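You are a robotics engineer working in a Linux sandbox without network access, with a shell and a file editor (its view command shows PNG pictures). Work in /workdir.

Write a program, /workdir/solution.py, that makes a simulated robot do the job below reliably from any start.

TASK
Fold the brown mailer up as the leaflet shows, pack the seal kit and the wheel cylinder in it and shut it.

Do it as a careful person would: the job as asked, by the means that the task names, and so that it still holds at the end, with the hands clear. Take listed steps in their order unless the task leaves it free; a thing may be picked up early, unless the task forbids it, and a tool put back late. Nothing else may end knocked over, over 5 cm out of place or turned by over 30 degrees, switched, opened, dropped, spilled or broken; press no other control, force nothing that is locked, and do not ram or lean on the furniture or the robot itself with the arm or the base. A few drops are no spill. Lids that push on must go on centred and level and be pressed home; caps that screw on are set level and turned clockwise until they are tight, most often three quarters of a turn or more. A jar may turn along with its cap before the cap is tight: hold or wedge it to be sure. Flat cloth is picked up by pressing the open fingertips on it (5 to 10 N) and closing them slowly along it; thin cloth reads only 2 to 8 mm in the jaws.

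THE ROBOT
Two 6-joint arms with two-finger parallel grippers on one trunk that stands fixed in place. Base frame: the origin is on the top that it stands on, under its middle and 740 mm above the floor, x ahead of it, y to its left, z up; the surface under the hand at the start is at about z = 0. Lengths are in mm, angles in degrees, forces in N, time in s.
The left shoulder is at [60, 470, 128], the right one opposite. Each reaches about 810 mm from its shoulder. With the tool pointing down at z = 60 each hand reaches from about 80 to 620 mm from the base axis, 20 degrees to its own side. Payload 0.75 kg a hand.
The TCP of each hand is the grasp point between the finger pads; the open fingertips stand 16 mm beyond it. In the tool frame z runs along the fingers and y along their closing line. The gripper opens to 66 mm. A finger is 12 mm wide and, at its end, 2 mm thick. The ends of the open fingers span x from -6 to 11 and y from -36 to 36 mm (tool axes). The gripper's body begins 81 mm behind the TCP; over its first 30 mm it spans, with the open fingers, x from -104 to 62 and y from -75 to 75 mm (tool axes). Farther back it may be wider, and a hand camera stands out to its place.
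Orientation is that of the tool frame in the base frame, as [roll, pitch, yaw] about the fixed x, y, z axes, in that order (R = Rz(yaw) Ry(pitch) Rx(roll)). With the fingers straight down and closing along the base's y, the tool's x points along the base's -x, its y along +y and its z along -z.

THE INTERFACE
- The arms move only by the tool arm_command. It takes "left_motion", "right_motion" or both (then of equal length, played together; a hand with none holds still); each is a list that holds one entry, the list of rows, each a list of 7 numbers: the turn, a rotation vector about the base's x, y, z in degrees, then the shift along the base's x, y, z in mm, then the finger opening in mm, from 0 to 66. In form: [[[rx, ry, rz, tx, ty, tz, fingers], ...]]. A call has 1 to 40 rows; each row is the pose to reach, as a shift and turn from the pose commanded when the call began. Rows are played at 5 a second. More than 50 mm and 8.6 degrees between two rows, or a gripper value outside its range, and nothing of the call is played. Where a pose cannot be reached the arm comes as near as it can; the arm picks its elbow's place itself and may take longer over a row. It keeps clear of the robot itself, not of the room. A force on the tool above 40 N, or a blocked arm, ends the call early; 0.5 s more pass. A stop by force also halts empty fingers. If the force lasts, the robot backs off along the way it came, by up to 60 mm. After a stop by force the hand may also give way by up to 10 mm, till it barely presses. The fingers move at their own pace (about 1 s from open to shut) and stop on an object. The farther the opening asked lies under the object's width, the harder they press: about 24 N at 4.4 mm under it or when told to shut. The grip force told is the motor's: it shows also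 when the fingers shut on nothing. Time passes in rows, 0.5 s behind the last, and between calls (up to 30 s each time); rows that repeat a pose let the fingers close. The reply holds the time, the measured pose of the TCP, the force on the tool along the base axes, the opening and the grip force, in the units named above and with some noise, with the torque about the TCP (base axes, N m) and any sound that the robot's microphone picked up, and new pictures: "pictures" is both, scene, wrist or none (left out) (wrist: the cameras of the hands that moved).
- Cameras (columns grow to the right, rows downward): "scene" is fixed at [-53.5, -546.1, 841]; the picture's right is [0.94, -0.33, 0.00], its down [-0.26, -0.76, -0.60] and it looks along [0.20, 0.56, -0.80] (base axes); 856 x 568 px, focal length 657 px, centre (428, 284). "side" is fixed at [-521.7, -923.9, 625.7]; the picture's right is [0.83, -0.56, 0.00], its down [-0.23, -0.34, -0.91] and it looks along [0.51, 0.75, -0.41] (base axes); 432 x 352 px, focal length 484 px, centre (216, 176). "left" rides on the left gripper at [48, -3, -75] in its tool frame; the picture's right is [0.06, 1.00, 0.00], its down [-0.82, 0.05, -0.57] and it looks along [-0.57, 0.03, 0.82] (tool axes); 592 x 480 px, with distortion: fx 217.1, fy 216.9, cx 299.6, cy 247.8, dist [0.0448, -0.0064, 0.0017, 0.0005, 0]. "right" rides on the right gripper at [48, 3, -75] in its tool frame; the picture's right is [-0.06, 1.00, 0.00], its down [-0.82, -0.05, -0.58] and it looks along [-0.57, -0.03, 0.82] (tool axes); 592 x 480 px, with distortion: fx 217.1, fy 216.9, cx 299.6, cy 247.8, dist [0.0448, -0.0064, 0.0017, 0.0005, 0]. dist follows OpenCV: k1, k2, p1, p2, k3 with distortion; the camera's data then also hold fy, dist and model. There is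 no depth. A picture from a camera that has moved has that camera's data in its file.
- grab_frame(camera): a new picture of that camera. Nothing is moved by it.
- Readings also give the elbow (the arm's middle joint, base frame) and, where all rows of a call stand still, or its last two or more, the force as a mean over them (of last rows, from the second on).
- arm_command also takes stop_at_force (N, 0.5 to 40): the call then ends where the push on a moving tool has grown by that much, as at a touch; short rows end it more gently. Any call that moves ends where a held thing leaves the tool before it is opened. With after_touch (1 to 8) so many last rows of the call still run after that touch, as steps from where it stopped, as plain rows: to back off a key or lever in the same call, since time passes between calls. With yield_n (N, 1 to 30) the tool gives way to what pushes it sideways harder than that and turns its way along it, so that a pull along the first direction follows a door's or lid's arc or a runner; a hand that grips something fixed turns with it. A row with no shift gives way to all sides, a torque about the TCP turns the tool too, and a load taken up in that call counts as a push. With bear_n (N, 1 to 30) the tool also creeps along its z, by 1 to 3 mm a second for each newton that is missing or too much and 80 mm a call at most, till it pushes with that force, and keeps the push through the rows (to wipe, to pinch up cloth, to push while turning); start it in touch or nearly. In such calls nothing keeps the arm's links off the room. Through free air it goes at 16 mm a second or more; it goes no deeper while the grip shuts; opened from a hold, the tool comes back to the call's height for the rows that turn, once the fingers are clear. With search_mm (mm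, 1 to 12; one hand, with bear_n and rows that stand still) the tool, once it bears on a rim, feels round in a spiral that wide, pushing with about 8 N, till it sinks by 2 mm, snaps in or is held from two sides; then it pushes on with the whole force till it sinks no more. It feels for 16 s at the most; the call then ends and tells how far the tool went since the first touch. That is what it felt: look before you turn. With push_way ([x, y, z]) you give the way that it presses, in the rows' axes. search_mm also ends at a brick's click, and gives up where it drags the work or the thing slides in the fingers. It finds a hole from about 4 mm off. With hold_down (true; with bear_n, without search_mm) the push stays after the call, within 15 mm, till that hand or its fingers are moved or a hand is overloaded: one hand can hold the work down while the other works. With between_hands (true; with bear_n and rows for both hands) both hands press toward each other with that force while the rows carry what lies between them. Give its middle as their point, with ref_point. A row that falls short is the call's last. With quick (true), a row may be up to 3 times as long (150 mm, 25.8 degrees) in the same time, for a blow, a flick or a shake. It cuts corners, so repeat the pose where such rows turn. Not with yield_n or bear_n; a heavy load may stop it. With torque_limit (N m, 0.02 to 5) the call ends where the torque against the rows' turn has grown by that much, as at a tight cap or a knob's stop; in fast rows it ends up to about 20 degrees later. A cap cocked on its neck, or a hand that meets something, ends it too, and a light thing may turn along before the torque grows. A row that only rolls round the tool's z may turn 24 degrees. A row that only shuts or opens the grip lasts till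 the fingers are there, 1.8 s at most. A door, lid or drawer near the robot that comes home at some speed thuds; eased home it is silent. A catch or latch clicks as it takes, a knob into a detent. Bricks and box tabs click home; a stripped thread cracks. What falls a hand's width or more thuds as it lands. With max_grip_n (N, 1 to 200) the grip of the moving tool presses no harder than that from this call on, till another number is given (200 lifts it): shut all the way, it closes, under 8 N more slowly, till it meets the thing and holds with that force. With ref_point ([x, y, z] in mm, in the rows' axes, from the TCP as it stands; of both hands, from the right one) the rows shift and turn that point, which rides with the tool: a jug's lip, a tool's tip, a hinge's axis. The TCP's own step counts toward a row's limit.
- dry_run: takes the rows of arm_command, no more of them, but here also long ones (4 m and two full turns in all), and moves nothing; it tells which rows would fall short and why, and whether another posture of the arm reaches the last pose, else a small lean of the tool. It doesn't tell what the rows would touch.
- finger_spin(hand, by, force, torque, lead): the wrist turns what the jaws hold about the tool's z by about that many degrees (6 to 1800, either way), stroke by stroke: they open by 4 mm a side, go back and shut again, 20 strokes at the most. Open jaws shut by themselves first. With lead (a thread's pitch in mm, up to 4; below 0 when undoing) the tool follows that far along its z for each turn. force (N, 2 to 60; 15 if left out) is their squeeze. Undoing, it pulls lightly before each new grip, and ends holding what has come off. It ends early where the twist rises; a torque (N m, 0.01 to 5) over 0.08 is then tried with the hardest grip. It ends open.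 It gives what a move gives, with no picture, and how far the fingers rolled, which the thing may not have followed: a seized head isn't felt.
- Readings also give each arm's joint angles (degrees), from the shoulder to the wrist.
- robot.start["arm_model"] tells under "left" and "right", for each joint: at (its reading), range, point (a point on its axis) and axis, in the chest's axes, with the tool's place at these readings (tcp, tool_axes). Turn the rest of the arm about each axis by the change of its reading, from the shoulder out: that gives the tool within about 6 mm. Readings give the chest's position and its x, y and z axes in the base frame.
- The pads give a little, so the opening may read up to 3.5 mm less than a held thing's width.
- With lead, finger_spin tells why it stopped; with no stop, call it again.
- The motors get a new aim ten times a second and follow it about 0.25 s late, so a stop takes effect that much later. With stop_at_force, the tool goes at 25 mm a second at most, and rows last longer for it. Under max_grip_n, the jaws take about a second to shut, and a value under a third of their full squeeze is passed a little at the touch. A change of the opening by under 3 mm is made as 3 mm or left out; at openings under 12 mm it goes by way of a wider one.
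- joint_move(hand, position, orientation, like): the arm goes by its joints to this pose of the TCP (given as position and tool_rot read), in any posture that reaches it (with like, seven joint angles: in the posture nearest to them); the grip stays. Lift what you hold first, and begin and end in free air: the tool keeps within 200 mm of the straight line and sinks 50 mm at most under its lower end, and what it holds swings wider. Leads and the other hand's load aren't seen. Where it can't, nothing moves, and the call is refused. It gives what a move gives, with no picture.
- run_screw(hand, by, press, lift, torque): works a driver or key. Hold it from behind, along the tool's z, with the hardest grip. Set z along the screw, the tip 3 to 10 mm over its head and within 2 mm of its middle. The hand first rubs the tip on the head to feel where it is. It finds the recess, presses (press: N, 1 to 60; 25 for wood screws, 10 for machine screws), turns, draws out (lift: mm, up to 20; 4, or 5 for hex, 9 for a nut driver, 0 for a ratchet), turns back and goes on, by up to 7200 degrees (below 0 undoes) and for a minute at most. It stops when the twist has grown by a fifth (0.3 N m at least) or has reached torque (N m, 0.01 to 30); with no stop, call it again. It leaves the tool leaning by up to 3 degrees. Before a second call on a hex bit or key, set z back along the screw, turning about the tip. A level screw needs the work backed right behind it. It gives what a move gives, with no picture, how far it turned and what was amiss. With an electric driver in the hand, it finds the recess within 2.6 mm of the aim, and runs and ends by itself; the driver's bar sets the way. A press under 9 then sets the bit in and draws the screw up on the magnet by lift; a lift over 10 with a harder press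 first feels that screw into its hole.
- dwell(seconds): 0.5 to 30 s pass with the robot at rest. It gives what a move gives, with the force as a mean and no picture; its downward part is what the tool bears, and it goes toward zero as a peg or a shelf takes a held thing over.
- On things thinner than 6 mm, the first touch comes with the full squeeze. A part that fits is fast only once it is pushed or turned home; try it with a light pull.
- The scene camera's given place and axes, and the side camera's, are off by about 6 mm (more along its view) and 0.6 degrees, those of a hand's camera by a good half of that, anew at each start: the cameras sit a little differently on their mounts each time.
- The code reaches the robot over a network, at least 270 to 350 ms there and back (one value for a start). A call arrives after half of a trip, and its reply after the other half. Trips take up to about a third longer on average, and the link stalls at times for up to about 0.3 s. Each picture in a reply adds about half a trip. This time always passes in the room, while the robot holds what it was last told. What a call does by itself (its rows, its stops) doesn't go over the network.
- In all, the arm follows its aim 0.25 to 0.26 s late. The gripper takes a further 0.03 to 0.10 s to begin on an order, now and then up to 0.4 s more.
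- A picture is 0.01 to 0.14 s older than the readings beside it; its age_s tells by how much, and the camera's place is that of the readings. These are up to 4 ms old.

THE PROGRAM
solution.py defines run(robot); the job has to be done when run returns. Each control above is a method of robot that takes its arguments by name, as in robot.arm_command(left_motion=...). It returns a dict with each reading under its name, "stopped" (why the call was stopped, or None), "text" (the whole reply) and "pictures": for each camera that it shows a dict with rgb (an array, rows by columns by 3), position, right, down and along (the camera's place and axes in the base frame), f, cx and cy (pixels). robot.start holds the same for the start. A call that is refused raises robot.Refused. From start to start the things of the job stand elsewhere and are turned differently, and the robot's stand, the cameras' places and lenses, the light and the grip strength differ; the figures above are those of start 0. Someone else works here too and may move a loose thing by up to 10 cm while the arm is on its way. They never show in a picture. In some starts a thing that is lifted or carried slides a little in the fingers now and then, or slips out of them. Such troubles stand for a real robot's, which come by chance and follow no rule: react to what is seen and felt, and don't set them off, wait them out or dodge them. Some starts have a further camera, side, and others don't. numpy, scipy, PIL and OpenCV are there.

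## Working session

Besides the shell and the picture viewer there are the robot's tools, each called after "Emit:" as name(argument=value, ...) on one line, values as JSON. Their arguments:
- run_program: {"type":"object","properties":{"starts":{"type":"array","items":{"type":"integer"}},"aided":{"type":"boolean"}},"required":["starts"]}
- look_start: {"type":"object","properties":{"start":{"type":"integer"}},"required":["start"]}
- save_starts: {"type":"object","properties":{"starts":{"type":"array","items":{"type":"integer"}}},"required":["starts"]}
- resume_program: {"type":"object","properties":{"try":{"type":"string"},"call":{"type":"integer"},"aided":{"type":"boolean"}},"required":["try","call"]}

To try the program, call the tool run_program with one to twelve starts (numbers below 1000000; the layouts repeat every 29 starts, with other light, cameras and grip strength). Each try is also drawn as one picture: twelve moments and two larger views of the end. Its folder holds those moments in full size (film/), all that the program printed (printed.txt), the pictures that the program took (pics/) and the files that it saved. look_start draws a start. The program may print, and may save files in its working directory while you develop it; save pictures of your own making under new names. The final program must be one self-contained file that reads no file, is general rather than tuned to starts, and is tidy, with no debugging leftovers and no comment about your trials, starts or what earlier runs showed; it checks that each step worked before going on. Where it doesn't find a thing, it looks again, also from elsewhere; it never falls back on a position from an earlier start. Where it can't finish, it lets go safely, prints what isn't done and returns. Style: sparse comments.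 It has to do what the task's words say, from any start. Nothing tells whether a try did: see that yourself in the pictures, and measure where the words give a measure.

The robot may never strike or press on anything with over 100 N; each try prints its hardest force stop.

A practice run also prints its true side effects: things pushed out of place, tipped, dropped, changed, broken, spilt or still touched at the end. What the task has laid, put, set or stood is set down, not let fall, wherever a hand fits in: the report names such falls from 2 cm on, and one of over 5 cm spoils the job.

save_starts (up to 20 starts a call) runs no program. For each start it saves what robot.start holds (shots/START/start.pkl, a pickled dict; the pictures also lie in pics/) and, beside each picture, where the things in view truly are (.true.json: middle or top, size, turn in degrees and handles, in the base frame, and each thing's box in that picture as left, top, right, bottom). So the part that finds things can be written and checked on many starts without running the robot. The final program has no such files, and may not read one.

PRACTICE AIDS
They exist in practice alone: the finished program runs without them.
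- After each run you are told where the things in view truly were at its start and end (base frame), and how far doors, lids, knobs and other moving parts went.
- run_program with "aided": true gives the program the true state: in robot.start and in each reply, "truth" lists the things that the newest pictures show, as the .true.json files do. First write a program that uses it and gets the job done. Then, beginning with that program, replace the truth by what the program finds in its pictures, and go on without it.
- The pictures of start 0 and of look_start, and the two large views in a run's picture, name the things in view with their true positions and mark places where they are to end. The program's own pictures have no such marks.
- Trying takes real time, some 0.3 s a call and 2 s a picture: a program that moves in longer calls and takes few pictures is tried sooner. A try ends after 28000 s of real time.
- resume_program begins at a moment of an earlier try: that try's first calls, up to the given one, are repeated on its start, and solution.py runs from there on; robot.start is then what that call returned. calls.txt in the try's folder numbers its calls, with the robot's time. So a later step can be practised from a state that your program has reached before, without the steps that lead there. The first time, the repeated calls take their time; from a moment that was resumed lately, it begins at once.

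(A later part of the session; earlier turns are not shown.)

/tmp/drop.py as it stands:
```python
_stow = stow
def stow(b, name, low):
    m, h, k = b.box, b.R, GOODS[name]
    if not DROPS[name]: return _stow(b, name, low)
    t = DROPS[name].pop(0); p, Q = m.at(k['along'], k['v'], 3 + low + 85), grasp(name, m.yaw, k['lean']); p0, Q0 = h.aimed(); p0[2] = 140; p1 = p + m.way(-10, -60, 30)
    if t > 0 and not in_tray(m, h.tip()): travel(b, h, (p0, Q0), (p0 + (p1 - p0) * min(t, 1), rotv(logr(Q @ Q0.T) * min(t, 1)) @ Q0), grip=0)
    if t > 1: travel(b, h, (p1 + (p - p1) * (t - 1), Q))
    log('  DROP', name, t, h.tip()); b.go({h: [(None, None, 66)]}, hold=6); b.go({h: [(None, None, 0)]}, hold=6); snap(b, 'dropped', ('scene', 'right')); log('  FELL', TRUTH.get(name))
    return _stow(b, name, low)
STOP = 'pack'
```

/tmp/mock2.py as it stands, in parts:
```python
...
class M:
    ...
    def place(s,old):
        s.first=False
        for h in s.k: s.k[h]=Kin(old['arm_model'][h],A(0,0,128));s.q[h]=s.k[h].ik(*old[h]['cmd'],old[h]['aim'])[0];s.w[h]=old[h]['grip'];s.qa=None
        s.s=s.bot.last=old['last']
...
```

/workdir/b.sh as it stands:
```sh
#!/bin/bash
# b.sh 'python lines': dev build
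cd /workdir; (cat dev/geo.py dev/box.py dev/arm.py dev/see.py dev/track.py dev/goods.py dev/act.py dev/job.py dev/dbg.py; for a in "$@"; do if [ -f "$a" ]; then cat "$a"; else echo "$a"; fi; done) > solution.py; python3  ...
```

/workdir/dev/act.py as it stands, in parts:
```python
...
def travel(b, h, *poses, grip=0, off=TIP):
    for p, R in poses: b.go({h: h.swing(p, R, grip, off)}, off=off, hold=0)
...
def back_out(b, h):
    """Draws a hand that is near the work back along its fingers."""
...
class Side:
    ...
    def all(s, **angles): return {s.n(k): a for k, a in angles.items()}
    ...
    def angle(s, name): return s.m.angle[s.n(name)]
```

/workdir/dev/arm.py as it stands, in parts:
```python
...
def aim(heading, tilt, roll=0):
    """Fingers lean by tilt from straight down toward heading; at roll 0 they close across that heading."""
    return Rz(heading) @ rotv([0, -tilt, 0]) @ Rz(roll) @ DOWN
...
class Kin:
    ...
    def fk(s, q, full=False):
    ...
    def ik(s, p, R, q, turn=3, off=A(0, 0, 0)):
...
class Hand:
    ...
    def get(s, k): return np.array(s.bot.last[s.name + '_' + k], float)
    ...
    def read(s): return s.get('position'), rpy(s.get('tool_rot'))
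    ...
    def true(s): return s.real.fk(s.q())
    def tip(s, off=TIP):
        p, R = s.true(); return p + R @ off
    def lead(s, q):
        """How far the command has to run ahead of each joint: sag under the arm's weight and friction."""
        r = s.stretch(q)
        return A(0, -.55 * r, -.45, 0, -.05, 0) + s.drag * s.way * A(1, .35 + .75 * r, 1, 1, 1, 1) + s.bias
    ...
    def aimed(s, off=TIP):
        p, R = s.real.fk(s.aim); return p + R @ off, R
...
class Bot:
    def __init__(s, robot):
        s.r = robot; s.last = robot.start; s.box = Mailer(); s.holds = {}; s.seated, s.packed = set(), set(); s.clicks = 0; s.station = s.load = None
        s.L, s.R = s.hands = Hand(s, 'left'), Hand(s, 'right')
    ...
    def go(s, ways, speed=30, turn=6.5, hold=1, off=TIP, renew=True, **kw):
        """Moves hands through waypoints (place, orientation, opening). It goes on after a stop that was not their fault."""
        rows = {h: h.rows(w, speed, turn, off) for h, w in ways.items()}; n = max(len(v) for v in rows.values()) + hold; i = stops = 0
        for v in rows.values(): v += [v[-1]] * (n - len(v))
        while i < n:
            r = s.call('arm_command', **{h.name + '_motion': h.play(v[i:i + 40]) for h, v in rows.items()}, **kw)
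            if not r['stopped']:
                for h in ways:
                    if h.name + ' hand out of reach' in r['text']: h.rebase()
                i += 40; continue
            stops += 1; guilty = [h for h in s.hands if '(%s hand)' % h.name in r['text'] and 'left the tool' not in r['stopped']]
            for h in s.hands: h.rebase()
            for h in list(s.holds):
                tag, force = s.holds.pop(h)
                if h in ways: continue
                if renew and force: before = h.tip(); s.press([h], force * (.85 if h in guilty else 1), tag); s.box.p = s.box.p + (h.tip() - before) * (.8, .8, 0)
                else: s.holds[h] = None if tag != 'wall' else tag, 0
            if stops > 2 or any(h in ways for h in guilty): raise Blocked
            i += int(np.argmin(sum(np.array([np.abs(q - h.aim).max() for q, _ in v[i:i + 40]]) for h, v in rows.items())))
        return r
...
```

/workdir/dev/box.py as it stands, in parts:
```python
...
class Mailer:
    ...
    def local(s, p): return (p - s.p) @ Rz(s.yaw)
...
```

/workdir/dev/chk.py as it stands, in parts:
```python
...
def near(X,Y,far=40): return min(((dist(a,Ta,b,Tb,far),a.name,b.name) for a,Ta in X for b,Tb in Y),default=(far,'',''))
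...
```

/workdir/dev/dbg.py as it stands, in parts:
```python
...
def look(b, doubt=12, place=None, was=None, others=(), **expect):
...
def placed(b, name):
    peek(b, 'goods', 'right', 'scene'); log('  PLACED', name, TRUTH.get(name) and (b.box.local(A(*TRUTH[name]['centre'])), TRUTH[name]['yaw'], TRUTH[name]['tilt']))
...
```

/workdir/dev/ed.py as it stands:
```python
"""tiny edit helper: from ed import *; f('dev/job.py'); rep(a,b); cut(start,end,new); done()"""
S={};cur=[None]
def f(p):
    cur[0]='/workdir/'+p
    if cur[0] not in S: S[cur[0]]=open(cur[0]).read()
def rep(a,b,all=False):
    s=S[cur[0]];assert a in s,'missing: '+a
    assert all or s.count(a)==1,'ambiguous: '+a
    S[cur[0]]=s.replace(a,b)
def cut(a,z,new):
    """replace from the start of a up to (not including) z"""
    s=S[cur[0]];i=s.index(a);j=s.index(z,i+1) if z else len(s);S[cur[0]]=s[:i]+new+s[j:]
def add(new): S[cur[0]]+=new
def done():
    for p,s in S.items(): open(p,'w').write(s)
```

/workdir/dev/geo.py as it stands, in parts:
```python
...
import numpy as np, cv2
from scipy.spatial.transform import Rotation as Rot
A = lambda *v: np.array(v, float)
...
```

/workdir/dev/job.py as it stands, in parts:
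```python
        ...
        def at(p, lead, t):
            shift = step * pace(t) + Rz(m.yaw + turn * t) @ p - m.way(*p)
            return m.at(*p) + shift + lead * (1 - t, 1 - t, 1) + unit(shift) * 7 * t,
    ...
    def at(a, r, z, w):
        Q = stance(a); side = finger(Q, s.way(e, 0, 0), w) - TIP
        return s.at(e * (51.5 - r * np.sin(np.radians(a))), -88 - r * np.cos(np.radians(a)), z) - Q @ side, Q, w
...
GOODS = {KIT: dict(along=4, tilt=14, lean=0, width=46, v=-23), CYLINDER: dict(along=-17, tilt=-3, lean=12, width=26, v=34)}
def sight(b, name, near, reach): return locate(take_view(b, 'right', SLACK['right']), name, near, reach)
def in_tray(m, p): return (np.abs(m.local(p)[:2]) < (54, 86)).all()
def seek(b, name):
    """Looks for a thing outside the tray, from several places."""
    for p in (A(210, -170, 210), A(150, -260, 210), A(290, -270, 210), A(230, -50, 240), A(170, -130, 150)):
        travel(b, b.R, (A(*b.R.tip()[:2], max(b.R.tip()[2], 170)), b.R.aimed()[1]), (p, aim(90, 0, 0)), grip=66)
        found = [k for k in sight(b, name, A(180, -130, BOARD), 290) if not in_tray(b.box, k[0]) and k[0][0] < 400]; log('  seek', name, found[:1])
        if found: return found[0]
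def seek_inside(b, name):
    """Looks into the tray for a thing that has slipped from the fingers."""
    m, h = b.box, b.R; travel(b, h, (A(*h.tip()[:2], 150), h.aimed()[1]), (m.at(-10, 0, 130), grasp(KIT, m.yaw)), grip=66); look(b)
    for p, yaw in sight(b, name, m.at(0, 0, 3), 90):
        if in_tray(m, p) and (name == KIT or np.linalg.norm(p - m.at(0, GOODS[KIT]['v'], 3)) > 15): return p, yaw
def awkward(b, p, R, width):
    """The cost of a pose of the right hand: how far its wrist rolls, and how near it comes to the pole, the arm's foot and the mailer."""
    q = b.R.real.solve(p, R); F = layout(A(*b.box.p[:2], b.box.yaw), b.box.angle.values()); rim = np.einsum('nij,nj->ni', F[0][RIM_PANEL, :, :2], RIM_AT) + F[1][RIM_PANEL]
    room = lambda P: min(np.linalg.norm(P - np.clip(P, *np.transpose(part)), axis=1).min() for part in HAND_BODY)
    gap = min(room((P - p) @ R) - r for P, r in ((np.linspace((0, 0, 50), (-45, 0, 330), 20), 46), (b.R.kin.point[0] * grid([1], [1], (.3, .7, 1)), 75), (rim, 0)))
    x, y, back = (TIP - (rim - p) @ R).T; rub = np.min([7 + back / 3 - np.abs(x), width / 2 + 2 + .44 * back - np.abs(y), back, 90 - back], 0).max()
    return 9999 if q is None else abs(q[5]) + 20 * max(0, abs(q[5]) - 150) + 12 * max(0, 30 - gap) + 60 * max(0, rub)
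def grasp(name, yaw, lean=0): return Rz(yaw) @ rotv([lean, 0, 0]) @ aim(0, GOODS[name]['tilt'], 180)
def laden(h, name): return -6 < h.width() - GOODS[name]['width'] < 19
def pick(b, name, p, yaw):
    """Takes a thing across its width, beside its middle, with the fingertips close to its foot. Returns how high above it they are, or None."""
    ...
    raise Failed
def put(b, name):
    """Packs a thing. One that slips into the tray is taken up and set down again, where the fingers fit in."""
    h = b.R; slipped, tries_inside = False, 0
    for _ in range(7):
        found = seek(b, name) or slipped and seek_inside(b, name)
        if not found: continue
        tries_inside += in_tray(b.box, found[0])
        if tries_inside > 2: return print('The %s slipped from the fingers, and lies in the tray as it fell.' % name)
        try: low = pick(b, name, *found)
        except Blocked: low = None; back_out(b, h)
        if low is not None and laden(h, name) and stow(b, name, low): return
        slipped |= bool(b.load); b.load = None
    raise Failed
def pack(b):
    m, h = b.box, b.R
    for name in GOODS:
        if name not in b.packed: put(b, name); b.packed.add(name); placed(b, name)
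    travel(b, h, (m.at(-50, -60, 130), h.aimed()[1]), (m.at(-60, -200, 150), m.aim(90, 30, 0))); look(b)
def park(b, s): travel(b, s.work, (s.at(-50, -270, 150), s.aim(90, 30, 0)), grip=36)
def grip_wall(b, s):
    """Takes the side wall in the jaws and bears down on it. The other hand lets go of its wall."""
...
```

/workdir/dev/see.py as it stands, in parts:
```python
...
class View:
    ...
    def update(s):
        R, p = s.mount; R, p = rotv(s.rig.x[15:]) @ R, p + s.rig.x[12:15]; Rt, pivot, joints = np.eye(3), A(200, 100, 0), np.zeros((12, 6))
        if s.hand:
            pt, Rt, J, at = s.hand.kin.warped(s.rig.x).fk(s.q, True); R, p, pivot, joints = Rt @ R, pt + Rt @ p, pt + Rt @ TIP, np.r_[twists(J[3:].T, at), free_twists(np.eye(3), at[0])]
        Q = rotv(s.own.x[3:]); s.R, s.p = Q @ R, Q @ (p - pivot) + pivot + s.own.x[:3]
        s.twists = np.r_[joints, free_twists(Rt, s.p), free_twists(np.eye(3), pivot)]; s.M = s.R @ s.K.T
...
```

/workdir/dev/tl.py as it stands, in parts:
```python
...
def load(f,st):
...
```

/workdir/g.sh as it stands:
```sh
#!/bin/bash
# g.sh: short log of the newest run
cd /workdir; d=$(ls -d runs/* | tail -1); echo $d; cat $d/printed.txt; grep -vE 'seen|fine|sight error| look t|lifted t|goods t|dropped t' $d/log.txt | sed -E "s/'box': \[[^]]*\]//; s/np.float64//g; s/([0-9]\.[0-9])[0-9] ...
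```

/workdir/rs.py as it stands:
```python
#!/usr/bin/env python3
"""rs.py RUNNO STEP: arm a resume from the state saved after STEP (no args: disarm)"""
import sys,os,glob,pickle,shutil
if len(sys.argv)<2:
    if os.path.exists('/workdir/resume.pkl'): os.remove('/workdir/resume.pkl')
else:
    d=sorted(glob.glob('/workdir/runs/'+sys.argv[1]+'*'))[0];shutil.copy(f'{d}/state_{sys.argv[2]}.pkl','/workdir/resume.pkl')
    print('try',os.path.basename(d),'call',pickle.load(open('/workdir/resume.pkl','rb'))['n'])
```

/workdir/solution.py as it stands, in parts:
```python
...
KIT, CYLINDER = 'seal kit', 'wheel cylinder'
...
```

```bash
cd /workdir/dev; python3 - <<'EOF'
from ed import *
f('dev/job.py')
cut('def seek_inside(b, name):','def awkward(', '''def seek_inside(b, name):
    """Looks into the tray, from several places, for a thing that has slipped from the fingers."""
    m, h = b.box, b.R; Q = grasp(KIT, m.yaw); travel(b, h, (A(*h.tip()[:2], 150), h.aimed()[1]), (m.at(-35, -20, 130), Q), grip=66); look(b)
    for u, v in ((-35, -20), (-35, 20), (-10, -45), (-10, 35)):
        travel(b, h, (m.at(u, v, 125), Q), grip=66)
        for p, yaw in sight(b, name, m.at(0, 0, 3), 90):
            if in_tray(m, p) and all(np.linalg.norm(p - m.at(*spot)) > 15 for spot in b.packed.values()): return p, yaw
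''')
cut('def put(b, name):','def park(', '''def put(b, name):
    """Packs a thing, and returns its place in the tray. One that slips into the tray is set down anew if the fingers fit in beside it."""
    h = b.R; slipped, tries_inside = False, 0
    for _ in range(7):
        found = seek(b, name) or slipped and seek_inside(b, name)
        if not found: continue
        tries_inside += in_tray(b.box, found[0])
        if tries_inside > 2:
            print('The %s slipped from the fingers, and lies in the tray as it fell.' % name); return b.box.local(found[0])
        try: low = pick(b, name, *found)
        except Blocked: low = None; back_out(b, h)
        if low is not None and laden(h, name) and stow(b, name, low): return A(0, berth(b, name)[0], 3)
        slipped |= bool(b.load); b.load = None
    raise Failed
def pack(b):
    m, h = b.box, b.R
    for name in GOODS:
        if name not in b.packed: b.packed[name] = put(b, name); placed(b, name)
    travel(b, h, (m.at(-50, -60, 130), h.aimed()[1]), (m.at(-60, -200, 150), m.aim(90, 30, 0))); look(b)
''')
rep('''def stow(b, name, low):
    """Carries the held thing into the tray. Tells whether it got there."""
    m, h, k = b.box, b.R, GOODS[name]; shift = 0; pose = lambda z: (m.at(k['along'] - shift, k['v'], 3 + low + z), grasp(name, m.yaw, k['lean']))''',
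'''def berth(b, name):
    """Where across the tray a thing goes, and how the hand leans for it. The sides change if the first thing lies on the left."""
    k = GOODS[name]; taken = any(spot[1] > 8 for spot in b.packed.values())
    return (-k['v'], -k['lean']) if taken else (k['v'], k['lean'])
def stow(b, name, low):
    """Carries the held thing into the tray. Tells whether it got there."""
    m, h, k = b.box, b.R, GOODS[name]; shift = 0; v, lean = berth(b, name); pose = lambda z: (m.at(k['along'] - shift, v, 3 + low + z), grasp(name, m.yaw, lean))''')
done()
f('dev/arm.py')
rep("s.seated, s.packed = set(), set()","s.seated, s.packed = set(), {}")
done()
EOF
cd /workdir; python3 - <<'EOF'
import pickle
st=pickle.load(open('resume.pkl','rb')); print(st['bot'], st['n'], st['step']); st['bot']['packed']={}; pickle.dump(st,open('resume.pkl','wb'))
EOF
./b.sh /tmp/drop.py "DROPS = {KIT: [1.5], CYLINDER: [1.7]}"; grep -n "packed" dev/*.py | cut -c1-150
```

```text
{'seated': {'L', 'R'}, 'packed': set(), 'clicks': 1, 'station': 'L', 'load': None} 554 leave
dev/arm.py:121:        s.r = robot; s.last = robot.start; s.box = Mailer(); s.holds = {}; s.seated, s.packed = set(), {}; s.clicks = 0; s.station = s.
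dev/job.py:281:            if in_tray(m, p) and all(np.linalg.norm(p - m.at(*spot)) > 15 for spot in b.packed.values()): return p, yaw
dev/job.py:319:    k = GOODS[name]; taken = any(spot[1] > 8 for spot in b.packed.values())
dev/job.py:354:        if name not in b.packed: b.packed[name] = put(b, name); placed(b, name)
dev/job.py:419:    x, y, yaw = STATIONS[b.station]; return max(abs(yaw - b.box.yaw) / 11, np.linalg.norm(A(x, y, 0) - b.box.p) / 30) > (1.6 if b.packe
dev/job.py:465:            todo = ['folding the tray'] * (len(b.seated) < 2) + ['packing the ' + name for name in GOODS if name not in b.packed] + ['s
```

Emit:
resume_program(try="091_start72", call=554, aided=true)

```text
start 72: the program ran to its end; ended at 1209 s after 214 calls; force stops 0; side effects: pb seals was dropped, not set down; pb cylinder was dropped, not set down; seal kit was let fall 9 cm into its place; wheel cylinder was let fall 7 cm into its place; picture: runs/094_start72/film.png
truly, at the start (base frame, mm): brown mailer middle [87.0, 187.0, 2.0], turned -98.0 degrees; seal kit middle [151.0, -272.0, 20.0], turned -100.0 degrees; brown mailer inside top [91.0, 186.0, 3.0], turned -98.0 degrees; wheel cylinder middle [56.0, -255.0, 25.0], turned -100.0 degrees; box leaflet middle [535.0, 238.0, 133.0], turned -77.0 degrees; brown mailer tuck flap middle [329.0, 151.0, 2.0], turned to -0.0 degrees (shut 90.0, open 0.0); brown mailer lid middle [251.0, 162.0, 2.0], turned to -0.0 degrees (shut 90.0, open 0.0); brown mailer left lid wing middle [266.0, 262.0, 2.0], turned to 0.0 degrees (shut 90.0, open 0.0); brown mailer right lid wing middle [236.0, 62.0, 2.0], turned to 0.0 degrees (shut 90.0, open 0.0); brown mailer back wall middle [170.0, 174.0, 2.0], turned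 to -0.0 degrees (shut 90.0, open 0.0); brown mailer left back ear middle [184.0, 281.0, 2.0], turned to 0.0 degrees (shut 90.0, open 0.0); brown mailer right back ear middle [153.0, 68.0, 2.0], turned to 0.0 degrees (shut 90.0, open 0.0); blue shorts middle [346.0, -374.0, 33.0], its own corners (two of the hem, then the upper outer ends) [[337.0, -426.0, 1.0], [454.0, -421.0, 1.0], [468.0, -313.0, 3.0], [319.0, -286.0, 3.0]], the middle of its top edge [424.0, -357.0, 1.0], 18% lying open; brown mailer right inner wall middle [59.0, -3.0, 2.0], turned to -0.0 degrees (shut 90.0, open 0.0); goods board middle [106.0, -264.0, 6.0], turned -100.0 degrees; brown mailer right wall top middle [64.0, 31.0, 2.0], turned to -0.0 degrees (shut 90.0, open 0.0)
truly, at the end (base frame, mm): brown mailer middle [268.0, 57.0, 2.0], turned -90.0 degrees; seal kit middle [265.0, 4.0, 11.0], turned 2.0 degrees; brown mailer inside top [272.0, 57.0, 3.0], turned -90.0 degrees; wheel cylinder middle [271.0, 86.0, 16.0], turned 1.0 degrees; brown mailer right wall top middle [268.0, -28.0, 67.0], turned to 81.4 degrees (shut 90.0, open 0.0); brown mailer right lid wing middle [332.0, -44.0, 115.0], turned to -1.2 degrees (shut 90.0, open 0.0); brown mailer right outer wall middle [268.0, -31.0, 34.0], turned to 89.6 degrees (shut 90.0, open 0.0); brown mailer right inner wall middle [268.0, -24.0, 36.0], turned to 97.8 degrees (shut 90.0, open 0.0); brown mailer left lid wing middle [332.0, 158.0, 115.0], turned to -1.1 degrees (shut 90.0, open 0.0); brown mailer left wall top middle [268.0, 142.0, 67.0], turned to 80.6 degrees (shut 90.0, open 0.0); goods board middle [106.0, -264.0, 6.0], turned -100.0 degrees; brown mailer left outer wall middle [268.0, 146.0, 34.0], turned to 89.6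 degrees (shut 90.0, open 0.0); brown mailer left inner wall middle [268.0, 139.0, 36.0], turned to 98.7 degrees (shut 90.0, open 0.0); brown mailer tuck flap middle [342.0, 57.0, 192.0], turned to 15.2 degrees (shut 90.0, open 0.0); brown mailer lid middle [332.0, 57.0, 115.0], turned to -12.5 degrees (shut 90.0, open 0.0); brown mailer front wall middle [216.0, 57.0, 34.0], turned to 89.4 degrees (shut 90.0, open 0.0)
truly, parts that move: brown mailer tuck flap turns from 90 (shut) to 0 (open) degrees: -0 at the start, -0 to 15.2 on the way, 15.2 at the end; brown mailer lid turns from 90 (shut) to 0 (open) degrees: -0 at the start, -12.5 to -0 on the way, -12.5 at the end; brown mailer left lid wing turns from 90 (shut) to 0 (open) degrees: 0 at the start, -1.1 to 0 on the way, -1.1 at the end; brown mailer right lid wing turns from 90 (shut) to 0 (open) degrees: 0 at the start, -1.2 to 0 on the way, -1.2 at the end; brown mailer back wall turns from 90 (shut) to 0 (open) degrees: -0 at the start, -0 to 89.3 on the way, 89.3 at the end; brown mailer left back ear turns from 90 (shut) to 0 (open) degrees: 0 at the start, 0 to 89.5 on the way, 89.5 at the end; brown mailer right back ear turns from 90 (shut) to 0 (open) degrees: 0 at the start, 0 to 89.5 on the way, 89.5 at the end; brown mailer right inner wall turns from 90 (shut) to 0 (open) degrees: -0 at the start, -0 to 97.9 on the way, 97.8 at the end
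The seal kit slipped from the fingers, and lies in the tray as it fell.
```

```bash
cd /workdir; ./g.sh | grep -v 'seek.*\[\]' | head -50
```

```text
runs/094_start72
The seal kit slipped from the fingers, and lies in the tray as it fell.
== pack
  seek seal kit [[array([ 152.2, -269.4,   12. ]), (80.3)]]
  stance 9.4 180 0.0
  sight 115 [[array([ 152.2, -269.5,   12. ]), (80.7)]]
  sight 72 [[array([ 152.2, -269.6,   12. ]), (81.2)]]
  sank [ 151.8 -273.6   12.7] lag -0.3 3.1 [-0.9 -0.9 22.9]
578 grip r tip [-115.7 -333.1   12.7] err [ 1.1 -1.3 -1.5] F [3. 5. 0.] w 44.0
  DROP seal kit 1.5 [269.6   4.9  99. ]
584 >> heard: thud
  FELL {'name': 'seal kit', 'centre': [265.0, 4.0, 11.0], 'yaw': 2.0, 'tilt': 0, 'foot_top_z': [3.0, 19.0]}
  stance 1510.8 0 -16.0
  stance 1514.0 0 -16.0
  PLACED seal kit (array([ -4.8, -54.1,  11. ]), 2.0, 0)
  seek wheel cylinder [[array([  64.4, -255.7,   12. ]), (79.3)]]
  stance 19.1 180 4.8
  sight 115 [[array([  63.6, -255. ,   12. ]), (79.4)]]
  sight 72 [[array([  63.7, -254.7,   12. ]), (79.4)]]
  sank [  67.2 -237.5   13.7] lag 1.1 4.1 [-1.5 -2.8 26.2]
683 grip r tip [-202.8 -294.2   13.9] err [-0.1  1.3 -1.3] F [  0. -10.   1.] w 30.0
  DROP wheel cylinder 1.7 [252.1  72.7  87.1]
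  FELL {'name': 'wheel cylinder', 'centre': [270.0, 71.0, 16.0], 'yaw': 10.0, 'tilt': 0, 'foot_top_z': [3.0, 29.0]}
  WRONG [1.8 1.4 0. ] back=93/89
UNREACHABLE right [253.9  90.1 170. ] [  68.5   56.1    7.1    6.8  106.9 -108. ] 3.3
  stance 243.5 0 4.8
UNREACHABLE right [254.4  75.2 163. ] [  68.7   51.2   18.5    4.6  107.7 -119.4] 12.9
  sight 115 [[array([268.2,  77.5,   3. ]), (10.5)]]
  sight 72 [[array([267.7,  77.9,   3. ]), (10.3)]]
  sank [251.   73.8   4.5] lag -0.2 2.1 [ 6.  18.9 13.5]
737 grip r tip [-18.3  15.6   6.2] err [ 0.8 -0.2  0.2] F [ 4. 12. -1.] w 30.0
UNREACHABLE right [251.   73.8 136. ] [  69.    59.1    7.1    4.8  111.4 -118.4] 2.1
UNREACHABLE right [252.   82.9 114.2] [  68.8   62.6    3.5    5.9  109.5 -113.5] 53.3
  WRONG [2.2 1.5 0. ] back=94/89 lid=-21/-12
  slide 0
  sank [253.3  93.    8. ] lag 0.6 4.1 [ 3.   8.4 10.5]
757 down r tip [-16.8  34.6   8. ] err [0.2 0.6 4.1] F [ 3.  8. 10.] w 29.6
  PLACED wheel cylinder (array([ 0.8, 27.5, 16. ]), 1.0, 0)
```

```bash
cd /workdir; ./rs.py; python3 -V; for m in black yapf autopep8 pyflakes pycodestyle pylint ruff; do python3 -c "import $m" 2>/dev/null && echo have $m; done; cat mock.py | head -80
```

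```text
Python 3.13.15
#!/usr/bin/env python3
"""mock.py START [draw az el tag...]: run solution.py on ideal kinematics; reports reach and clearances per call"""
import sys,os,pickle,json,glob,numpy as np
sys.path.insert(0,'/workdir/dev');import util
s=int(sys.argv[1]);D='/tmp/mock'+os.environ.get('J','');os.makedirs(D,exist_ok=True);os.chdir(D);ARG=sys.argv[2:]
exec(compile(open('/workdir/solution.py').read(),'solution.py','exec'));exec(open('/workdir/dev/chk.py').read())
st=pickle.load(open(f'/workdir/shots/{s}/start.pkl','rb'))
TT=[{t['name']:t for f in glob.glob(f'/workdir/shots/{k}/pics/*.true.json') for t in json.load(open(f))['things']} for k in range(29)];T=TT[s]
ROOM=[];HIT={}
for k,t in enumerate(TT):
    if t is T or not os.environ.get('OWN'):
        for c in([leaflet(t['box leaflet'])] if 'box leaflet' in t else [])+goods(t): c.name=c.name[0]+str(k);ROOM.append((c,I3))
IMS=[];SUM={}
if os.environ.get('ST'): STATIONS.update(eval('dict(%s)'%os.environ['ST']))
if os.environ.get('STOP'): STOP=os.environ['STOP']
_log=log
def log(*a):
    _log(*a)
    if a[0]=='UNREACHABLE': k=STEP[0]+' UNR'+a[1][0];SUM[k]=min(SUM.get(k,(0,)),(-a[4],'',''))
class M:
    class Refused(Exception):pass
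    def __init__(s):
        s.start=dict(st,truth=list(T.values()));s.s={k:v for k,v in s.start.items() if k not in('pictures','text')};s.worst={};s.first=True
        s.k={h:Kin(st['arm_model'][h],A(0,0,128)) for h in('left','right')};s.q={h:s.k[h].q0 for h in s.k};s.hist={h:[] for h in s.k};s.w={h:66 for h in s.k}
    def place(s,old):
        s.first=False
        for h in s.k: s.k[h]=Kin(old['arm_model'][h],A(0,0,128));s.q[h]=s.k[h].ik(*old[h]['cmd'],old[h]['aim'])[0];s.w[h]=old[h]['grip'];s.qa=None
        s.s=s.bot.last=old['last']
    def parts(s):
        return {h:hand_parts(s.k[h],s.q[h]-H.lead(s.q[h]),s.w[h]) for h,H in(('left',s.bot.L),('right',s.bot.R))}
    def note(s,k,d):
        if d[0]<s.worst.get(k,(99,))[0]: s.worst[k]=d
    def check(s,moved):
        P=s.parts();s.note('hh',near(P['left'],P['right']))
        import inspect
        if any(f.function=='travel' for f in inspect.stack(0)):
            for h in moved: s.note(h[0]+'way',near(P[h],box_parts(s.bot.box)))
        for h in moved:
            X=[x for x in P[h] if x[0].name!='tip'];s.note(h[0]+'wp',(abs(s.q[h][4])-10,'',''));s.note(h[0]+'fix',near(P[h],[(c,I3) for c in FIX+ARMBASE]));s.note(h[0]+'low',lowest([x for x in X if x[0].name!='finger']))
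            for r in ROOM:
                d=near(X[2:],[r],25)[0]
                if d<6 and STEP[0]!='pack': D=HIT.setdefault(STEP[0]+' '+h[0],{});D[r[0].name]=min(D.get(r[0].name,99),round(d))
    def expect(s,b,tag,e):
        m=b.box
        if s.first: t=T['brown mailer'];m.p,m.yaw=A(*t['centre'][:2],0),t['yaw']+90;s.first=False
        if 'pose' in e: x,y,m.yaw=e.pop('pose');m.p=A(x,y,0)
        m.angle.update(e);P=s.parts();B=box_parts(m)
        for h in P: s.note(h[0]+'box',near([x for x in P[h] if x[0].name!='tip'],[x for x in B if x[0].name!='base']))
        if os.environ.get('SUM'):
            for k,d in s.worst.items():
                if k[1:] not in('box',) and d[0]<dict(h=22,fix=20,wp=8,way=6,low=8,room=10)[k[1:]]: SUM[tag.split(':')[0]+' '+k]=min(SUM.get(tag.split(':')[0]+' '+k,(99,)),d)
            s.worst={};return
        print(tag,*([s.q[h][3:].round() for h in s.q] if os.environ.get('Q') else []),' '.join('%s:%.0f(%s/%s)'%(k,*d) for k,d in s.worst.items() if d[0]<(25 if k=='hh' or 'fix' in k else 1 if d[1]=='finger' else 12)));s.worst={}
        if ARG and any(a in tag for a in ARG[3:]):
            for az in ARG[1].split(','):
                im=draw([((235,190,130),B),((120,150,255),P['left']),((120,230,140),P['right']),((200,200,200),[(c,I3) for c in FIX])],m.yaw+float(az),float(ARG[2]),m.at(20,0,80),520);cv2.putText(im,tag,(3,14),0,.5,(255,0,0));IMS.append(im)
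    def arm_command(s,**a):
        hs=[h for h in s.k if h+'_motion' in a];P0={h:s.k[h].fk(s.q[h]) for h in hs};PP=dict(P0)
        for i in range(len(a[hs[0]+'_motion'][0])):
            big=0
            for h in hs:
                r=a[h+'_motion'][0][i];p,R=P0[h][0]+r[3:6],rotv(r[:3])@P0[h][1];pp,RR=PP[h];PP[h]=p,R;big+=np.linalg.norm(p-pp)+np.linalg.norm(logr(R@RR.T))
                assert np.linalg.norm(p-pp)<50 and np.linalg.norm(logr(R@RR.T))<8.6,('row too long',h,p-pp,logr(R@RR.T))
                s.q[h],e=s.k[h].ik(p,R,s.q[h]);s.hist[h].append(s.q[h]);s.w[h]=59 if r[6]==45 else r[6]
            if big>3: s.check(hs)
        s.s=dict(s.s,stopped=None,text='click')
        for h in hs:
            q=np.zeros(7);q[JOINTS]=qa=s.q[h]-getattr(s.bot,h[0].upper()).lead(s.q[h]);p,R=s.k[h].fk(qa)
            s.s.update({h+'_position':p,h+'_tool_rot':Rot.from_matrix(R).as_euler('xyz',degrees=True),h+'_joint angles':q,h+'_gripper_width':s.w[h]})
        return s.s
    def dwell(s,**a): return s.s
    def joint_move(s,hand,position,orientation):
        s.q[hand]=s.k[hand].ik(A(*position),rpy(orientation),s.q[hand])[0];return s.arm_command(**{hand+"_motion":[[[0,0,0,0,0,0,s.w[hand]]]]})
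    def grab_frame(s,camera): return dict(truth=s.start['truth'],pictures={})
m=M()
try: run(m);print('mock ok')
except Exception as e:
    import traceback;tb=traceback.extract_tb(e.__traceback__);L=open('/workdir/solution.py').read().split('\n');print('FAIL',repr(e),[(t.name,t.lineno,L[t.lineno-1].strip()[:90] if 'solution' in t.filename else '') for t in tb[3:6]])
print('; '.join('%s %.0f%s'%(k,d[0],'(%s/%s)'%d[1:] if d[1] else '') for k,d in SUM.items()))
print('; '.join(k+' '+','.join('%s:%d'%x for x in D.items()) for k,D in HIT.items()))
```

```bash
cd /workdir; mkdir -p dev/old/094; cp dev/{geo,box,arm,see,track,goods,act,job,dbg}.py dev/old/094/
cat > dev/pretty.py <<'EOF'
"""A small black-like printer for an AST."""
import ast, re
W = 120
class Flat(ast._Unparser):
    def visit_Constant(s, n):
        if isinstance(n.value, float): s.write(re.sub(r'e-0(\d)', r'e-\1', repr(n.value)))
        else: super().visit_Constant(n)
def flat(n): return Flat().visit(n).strip()
def bare(n):
    t = flat(n)
    return t[1:-1] if isinstance(n, ast.Tuple) and len(n.elts) > 1 else t
PREC = {ast.Or: 2, ast.And: 3, ast.BitOr: 6, ast.BitXor: 7, ast.BitAnd: 8, ast.Add: 10, ast.Sub: 10, ast.Mult: 11, ast.Div: 11, ast.MatMult: 11, ast.Mod: 11, ast.FloorDiv: 11, ast.Pow: 13}
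def prec(n):
    if isinstance(n, (ast.BinOp, ast.BoolOp)): return PREC[type(n.op)]
    if isinstance(n, ast.UnaryOp): return 4 if isinstance(n.op, ast.Not) else 12
    return {ast.Lambda: 0, ast.IfExp: 1, ast.Compare: 5}.get(type(n), 20)
def operands(n):
    """[(operator text, node, needs brackets)]"""
    p = prec(n)
    if isinstance(n, ast.BoolOp): return [(('', Flat.boolops[type(n.op).__name__] + ' ')[i > 0], x, prec(x) <= p) for i, x in enumerate(n.values)]
    if isinstance(n, ast.BinOp):
        left = operands(n.left) if isinstance(n.left, ast.BinOp) and prec(n.left) == p != 13 else [('', n.left, prec(n.left) < p + (p == 13))]
        return left + [(Flat.binop[type(n.op).__name__] + ' ', n.right, prec(n.right) <= p)]
    if isinstance(n, ast.IfExp): return [('', n.body, prec(n.body) <= 1), ('if ', n.test, prec(n.test) <= 1), ('else ', n.orelse, prec(n.orelse) < 1)]
    if isinstance(n, ast.Compare): return [('', n.left, prec(n.left) <= 5)] + [(Flat.cmpops[type(o).__name__] + ' ', x, prec(x) <= 5) for o, x in zip(n.ops, n.comparators)]
def fits(ind, t): return ind + len(t) <= W
def line(ind, t): return [' ' * ind + t]
def items(ind, its, comma=True):
    one = ', '.join(p + flat(x) for p, x in its)
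    if fits(ind, one): return line(ind, one)
    if max(len(p + flat(x)) for p, x in its) < 40 and len(its) > 5:
        texts = [p + flat(x) + ',' for p, x in its]
        for rows in range(2, 40):
            per = -(-len(texts) // rows); out = [' '.join(texts[i:i + per]) for i in range(0, len(texts), per)]
            if all(fits(ind, t) for t in out): return [' ' * ind + t for t in out]
    return [l for p, x in its for l in lay(ind, p, x, ',' if comma else '', True)]
def clauses(ind, n):
    head = ('', n.elt) if not isinstance(n, ast.DictComp) else (flat(n.key) + ': ', n.value); parts = [head]
    for g in n.generators: parts += [('for %s in ' % bare(g.target), g.iter)] + [('if ', x) for x in g.ifs]
    wrap = lambda p, x: '(%s)' % flat(x) if p.startswith(('for ', 'if ')) and prec(x) <= 1 else flat(x)
    one = ' '.join(p + wrap(p, x) for p, x in parts)
    return line(ind, one) if fits(ind, one) else [l for p, x in parts for l in (lay(ind, p, x, '', True) if wrap(p, x) == flat(x) else lay(ind, p + '(', x, ')', True))]
def boxed(ind, head, body, tail): return line(ind, head) + body + line(ind, tail)
def lay(ind, pre, n, post, inside=False, naked=False):
    t = pre + (bare(n) if naked else flat(n)) + post
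    if fits(ind, t): return line(ind, t)
    T = type(n)
    if T is ast.Call:
        f = flat(n.func); its = [('', x) for x in n.args] + [(k.arg + '=' if k.arg else '**', k.value) for k in n.keywords]
        if isinstance(n.func, ast.Attribute) and len(f) > len(t) * .55:
            tail = t[len(pre) + len(f) - len(n.func.attr) - 1:]
            return lay(ind, pre, n.func.value, tail, inside) if prec(n.func.value) == 20 else boxed(ind, pre + '(', lay(ind + 4, '', n.func.value, '', True), ')' + tail)
        if len(its) == 1 and isinstance(its[0][1], ast.GeneratorExp): return boxed(ind, pre + f + '(', clauses(ind + 4, its[0][1]), ')' + post)
        if len(its) == 1 and isinstance(its[0][1], (ast.List, ast.ListComp, ast.DictComp, ast.Dict)) and not fits(ind + 4, flat(its[0][1])): return lay(ind, pre + f + '(' + its[0][0], its[0][1], ')' + post, True)
        return boxed(ind, pre + f + '(', items(ind + 4, its), ')' + post)
    if T in (ast.List, ast.Tuple):
        o, c = '[]' if T is ast.List else '()'
        if T is ast.Tuple and len(n.elts) == 1: c = ',)'
        return boxed(ind, pre + o, items(ind + 4, [('', x) for x in n.elts]), c + post)
    if T is ast.Dict: return boxed(ind, pre + '{', items(ind + 4, [(flat(k) + ': ' if k else '**', x) for k, x in zip(n.keys, n.values)]), '}' + post)
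    if T in (ast.ListComp, ast.GeneratorExp, ast.DictComp):
        o, c = {ast.ListComp: '[]', ast.GeneratorExp: '()', ast.DictComp: '{}'}[T]; return boxed(ind, pre + o, clauses(ind + 4, n), c + post)
    if T is ast.Starred: return lay(ind, pre + '*', n.value, post, inside)
    if T is ast.Lambda: return lay(ind, pre + flat(n)[:-len(flat(n.body))], n.body, post, inside)
    if T is ast.Subscript:
        if len(flat(n.value)) > len(flat(n.slice)) and prec(n.value) == 20: return lay(ind, pre, n.value, flat(n)[len(flat(n.value)):] + post, inside)
        return boxed(ind, pre + flat(n.value) + '[', items(ind + 4, [('', x) for x in (n.slice.elts if isinstance(n.slice, ast.Tuple) else [n.slice])]), ']' + post)
    ops = operands(n)
    if ops:
        if not inside or pre.strip(): return boxed(ind, pre + '(', lay(ind + 4, '', n, '', True), ')' + post)
        return [l for i, (o, x, br) in enumerate(ops) for l in lay(ind, o + '(' * br, x, ')' * br + (post if i == len(ops) - 1 else ''), True)]
    print('too long:', t); return line(ind, t)
def block(body, ind):
    out = []; heavy = lambda n: isinstance(n, (ast.FunctionDef, ast.ClassDef))
    for i, n in enumerate(body):
        if i and (heavy(n) or heavy(body[i - 1])): out += [''] * (1 if ind else 2)
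        out += stmt(n, ind, i == 0)
    return out
def stmt(n, ind, first=False):
    T = type(n); sub = lambda b: block(b, ind + 4); other = lambda: line(ind, 'else:') + sub(n.orelse) if n.orelse else []
    if T is ast.Expr and first and isinstance(n.value, ast.Constant):
        import textwrap
        paras = [' '.join(x.split()) for x in n.value.value.split('\n\n')]
        if len(paras) == 1 and fits(ind + 6, paras[0]): return line(ind, '"""%s"""' % paras[0])
        rows = [l for k, x in enumerate(paras) for l in [''] * (k > 0) + textwrap.wrap('"""' * (k == 0) + x, W - ind)]
        return [(' ' * ind + l).rstrip() for l in rows + ['"""']]
    if T is ast.FunctionDef: return line(ind, 'def %s(%s):' % (n.name, flat(n.args))) + sub(n.body)
    if T is ast.ClassDef: return line(ind, 'class %s%s:' % (n.name, '(%s)' % flat(n.bases[0]) if n.bases else '')) + sub(n.body)
    if T is ast.Assign: return lay(ind, ''.join(bare(t) + ' = ' for t in n.targets), n.value, '', naked=True)
    if T is ast.AugAssign: return lay(ind, '%s %s= ' % (flat(n.target), Flat.binop[type(n.op).__name__]), n.value, '')
    if T is ast.Return and n.value: return lay(ind, 'return ', n.value, '', naked=True)
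    if T is ast.Expr and isinstance(n.value, ast.Yield): return lay(ind, 'yield ', n.value.value, '', naked=True)
    if T is ast.Expr and not isinstance(n.value, ast.YieldFrom): return lay(ind, '', n.value, '')
    if T is ast.For: return lay(ind, 'for %s in ' % bare(n.target), n.iter, ':') + sub(n.body) + other()
    if T is ast.While: return lay(ind, 'while ', n.test, ':') + sub(n.body) + other()
    if T is ast.If:
        out = lay(ind, 'if ', n.test, ':') + sub(n.body)
        while len(n.orelse) == 1 and isinstance(n.orelse[0], ast.If): n = n.orelse[0]; out += lay(ind, 'elif ', n.test, ':') + sub(n.body)
        return out + other()
    if T is ast.Try:
        out = line(ind, 'try:') + sub(n.body)
        for h in n.handlers: out += line(ind, 'except %s%s:' % (flat(h.type), ' as ' + h.name if h.name else '')) + sub(h.body)
        return out + other() + (line(ind, 'finally:') + sub(n.finalbody) if n.finalbody else [])
    return line(ind, flat(n))
EOF
cat > /tmp/unused.py <<'EOF'
import ast,collections
src=''.join(open('/workdir/dev/%s.py'%k).read() for k in 'geo box arm see track goods act job'.split());T=ast.parse(src)
DEV={'log','show','peek','tell','pin','placed'}
class S(ast.NodeTransformer):
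    def visit_Expr(s,n): return ast.Pass() if isinstance(n.value,ast.Call) and getattr(n.value.func,'id','') in DEV else n
    def visit_FunctionDef(s,n): return ast.Pass() if n.name in DEV else s.generic_visit(n)
T=S().visit(T)
N=list(ast.walk(T));load={n.id for n in N if isinstance(n,ast.Name) and isinstance(n.ctx,ast.Load)};al={n.attr for n in N if isinstance(n,ast.Attribute) and isinstance(n.ctx,ast.Load)}
print('attrs',{n.attr for n in N if isinstance(n,ast.Attribute) and isinstance(n.ctx,ast.Store)}-al)
print('defs',{n.name for n in N if isinstance(n,(ast.FunctionDef,ast.ClassDef))}-load-al, {t.id for n in T.body if isinstance(n,ast.Assign) for t in ast.walk(n) if isinstance(t,ast.Name)}-load)
G={n.name for n in T.body if hasattr(n,'name')}
fs=[(n.name,n) for n in T.body if isinstance(n,ast.FunctionDef)]+[(c.name+'.'+n.name,n) for c in T.body if isinstance(c,ast.ClassDef) for n in c.body if isinstance(n,ast.FunctionDef)]
calls=collections.defaultdict(list)
for n in N:
    if isinstance(n,ast.Call): calls[getattr(n.func,'id',getattr(n.func,'attr',''))].append(n)
for q,f in fs:
    M=list(ast.walk(f));st={n.id for n in M if isinstance(n,ast.Name) and isinstance(n.ctx,ast.Store)}|{n.arg for n in M if isinstance(n,ast.arg)}|{n.name for n in M[1:] if isinstance(n,ast.FunctionDef)}
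    u=st-{n.id for n in M if isinstance(n,ast.Name) and isinstance(n.ctx,ast.Load)}-{'_'}
    args=[a.arg for a in f.args.args];od=args[len(args)-len(f.args.defaults):];meth='.' in q
    nev=[a for a in od if not any(len(c.args)>args.index(a)-meth or any(k.arg in(a,None) for k in c.keywords) or any(isinstance(x,ast.Starred) for x in c.args) for c in calls[f.name])]
    if u or st&G or nev: print(q,'unused',u or '','shadows',st&G or '','never passed',nev or '')
EOF
python3 /tmp/unused.py
```

```text
attrs {'hidden', 'left'}
defs {'__init__', 'run'} set()
panels unused  shadows {'wing'} never passed 
match unused  shadows {'fit', 'rate'} never passed 
support unused  shadows {'panels', 'pick'} never passed 
follow unused  shadows {'start'} never passed 
steer unused  shadows {'start', 'loose'} never passed 
flip unused  shadows  never passed ['to']
sweep unused {'name'} shadows  never passed 
ear_b1 unused {'a'} shadows  never passed 
wing unused  shadows {'give'} never passed 
corner unused  shadows  never passed ['r']
Hand.q unused {'R'} shadows  never passed 
Bot.go unused  shadows {'hold'} never passed 
View.edges unused  shadows {'panels'} never passed ['panels']
View.learn unused  shadows {'pick'} never passed 
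```

```bash
cd /workdir; cat > dev/eq.py <<'EOF'
"""eq.py FILE [seeds]: runs a build (dev without dbg, or final) on ideal kinematics with random troubles; prints a hash of its calls"""
import sys,pickle,json,glob,hashlib,types,io,contextlib,numpy as np
src=open(sys.argv[1]).read();hit=set()
def one(seed):
    G=dict(__name__='sol');[G.setdefault(k,lambda *a,**k:None) for k in('log','show','peek','pin','placed')];exec(compile(src,'SOL','exec'),G)
    g=lambda *ks:next(G[k] for k in ks if k in G);put=lambda v,*ks:G.update({next(k for k in ks if k in G):v})
    A,Kin,rotv,rpy,Rot,J=g('A','vec'),g('Kin','Kinematics'),g('rotv','rotation'),G['rpy'],g('Rot','Rotation'),G['JOINTS'];rng=np.random.default_rng(seed);H=hashlib.md5();P=(0,.004,.015)[seed%3];bot=[];n=[0]
    st=pickle.load(open(f'/workdir/shots/{seed}/start.pkl','rb'));T={t['name']:t for f in glob.glob(f'/workdir/shots/{seed}/pics/*.true.json') for t in json.load(open(f))['things']}
    class M:
        class Refused(Exception):pass
        start=st;s={k:v for k,v in st.items() if k not in('pictures','text')};k={h:Kin(st['arm_model'][h],A(0,0,128)) for h in('left','right')};q={h:x.q0 for h,x in k.items()};w=dict(left=66,right=66)
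        def arm_command(s,**a):
            n[0]+=1;H.update(json.dumps(a,sort_keys=True).encode());hs=[h for h in s.k if h+'_motion' in a];stop=rng.random()<P;who=('left','right')[rng.integers(2)]
            s.s=dict(s.s,stopped='force' if stop else None,text=('click' if rng.random()>P*60 else '')+' (%s hand)'%who*stop)
            for h,hand in zip(s.k,bot[0].hands):
                if h not in hs: continue
                p0,R0=s.k[h].fk(s.q[h])
                for r in a[h+'_motion'][0]: s.q[h]=s.k[h].ik(p0+r[3:6],rotv(r[:3])@R0,s.q[h])[0];s.w[h]=59 if r[6]==45 else r[6]
                q=np.zeros(7);q[J]=qa=s.q[h]-hand.lead(s.q[h]);p,R=s.k[h].fk(qa)
                s.s.update({h+'_position':p,h+'_tool_rot':Rot.from_matrix(R).as_euler('xyz',degrees=True),h+'_joint angles':q,h+'_gripper_width':s.w[h]})
            return s.s
        def dwell(s,**a): return s.s
        def joint_move(s,hand,position,orientation):
            s.q[hand]=s.k[hand].ik(A(*position),rpy(orientation),s.q[hand])[0];x=s.s;return s.arm_command(**{hand+"_motion":[[[0,0,0,0,0,0,s.w[hand]]]]})
    def look(b,doubt=12,place=None,was=None,others=(),**e):
        m=b.box
        if place is not None: m.p,m.yaw=A(*place[:2],0),place[2]
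        if rng.random()>P*10: m.angle.update(e)
        elif others: m.angle.update(others[0])
        if rng.random()<P: m.p=m.p+A(10,-40,0);raise G['Lost']
    def first(b): bot.append(b);t=T['brown mailer'];b.box.p,b.box.yaw=A(*t['centre'][:2],0),t['yaw']+90
    def sight(b,name,near,reach):
        if rng.random()<P*15: return []
        t=T[name];return [[A(*t['centre'][:2],12),t['yaw']]] if near[2]!=3 else [[b.box.at(0,(-20,20)[name!='seal kit'],3),b.box.yaw]]
    G.update(look=look,sight=sight,take_view=lambda*a:None,laden=lambda*a:rng.random()>P*12);put(lambda*a:0,'slide','slip_in_jaws');G['Hand'].learn=lambda s:None
    G['sink']=lambda b,h,z:b.go({h:[(A(*h.aimed()[0][:2],6 if G['in_tray'](b.box,h.tip()) else 14),)]});G['STEPS'][0]=(first,'',{});out=io.StringIO()
    with contextlib.redirect_stdout(out): G['run'](M())
    print(seed,n[0],H.hexdigest()[:8],out.getvalue().strip()[:150],flush=True)
for seed in map(int,sys.argv[2:]): one(seed)
EOF
cat dev/{geo,box,arm,see,track,goods,act,job}.py > /tmp/ref.py; time (python3 dev/eq.py /tmp/ref.py 0 1 2 4 > /tmp/ref1.txt 2>&1 & python3 dev/eq.py /tmp/ref.py 5 7 8 10 > /tmp/ref2.txt 2>&1; wait); cat /tmp/ref1.txt /tmp/ref2.txt
```

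```text
0 504 f7430f34 
1 510 c54a7bd8 
2 623 5868ae27 Stopped at pack. Not done: packing the wheel cylinder, shutting the lid.
4 612 402fb5bc 
5 875 4a87a7a5 
7 522 cbbe775d 
8 196 f31da741 Stopped at front_up. Not done: folding the tray, packing the seal kit, packing the wheel cylinder, shutting the lid.
10 597 6deff1f6 
real	0m20.038s
user	0m37.892s
sys	0m0.240s
```

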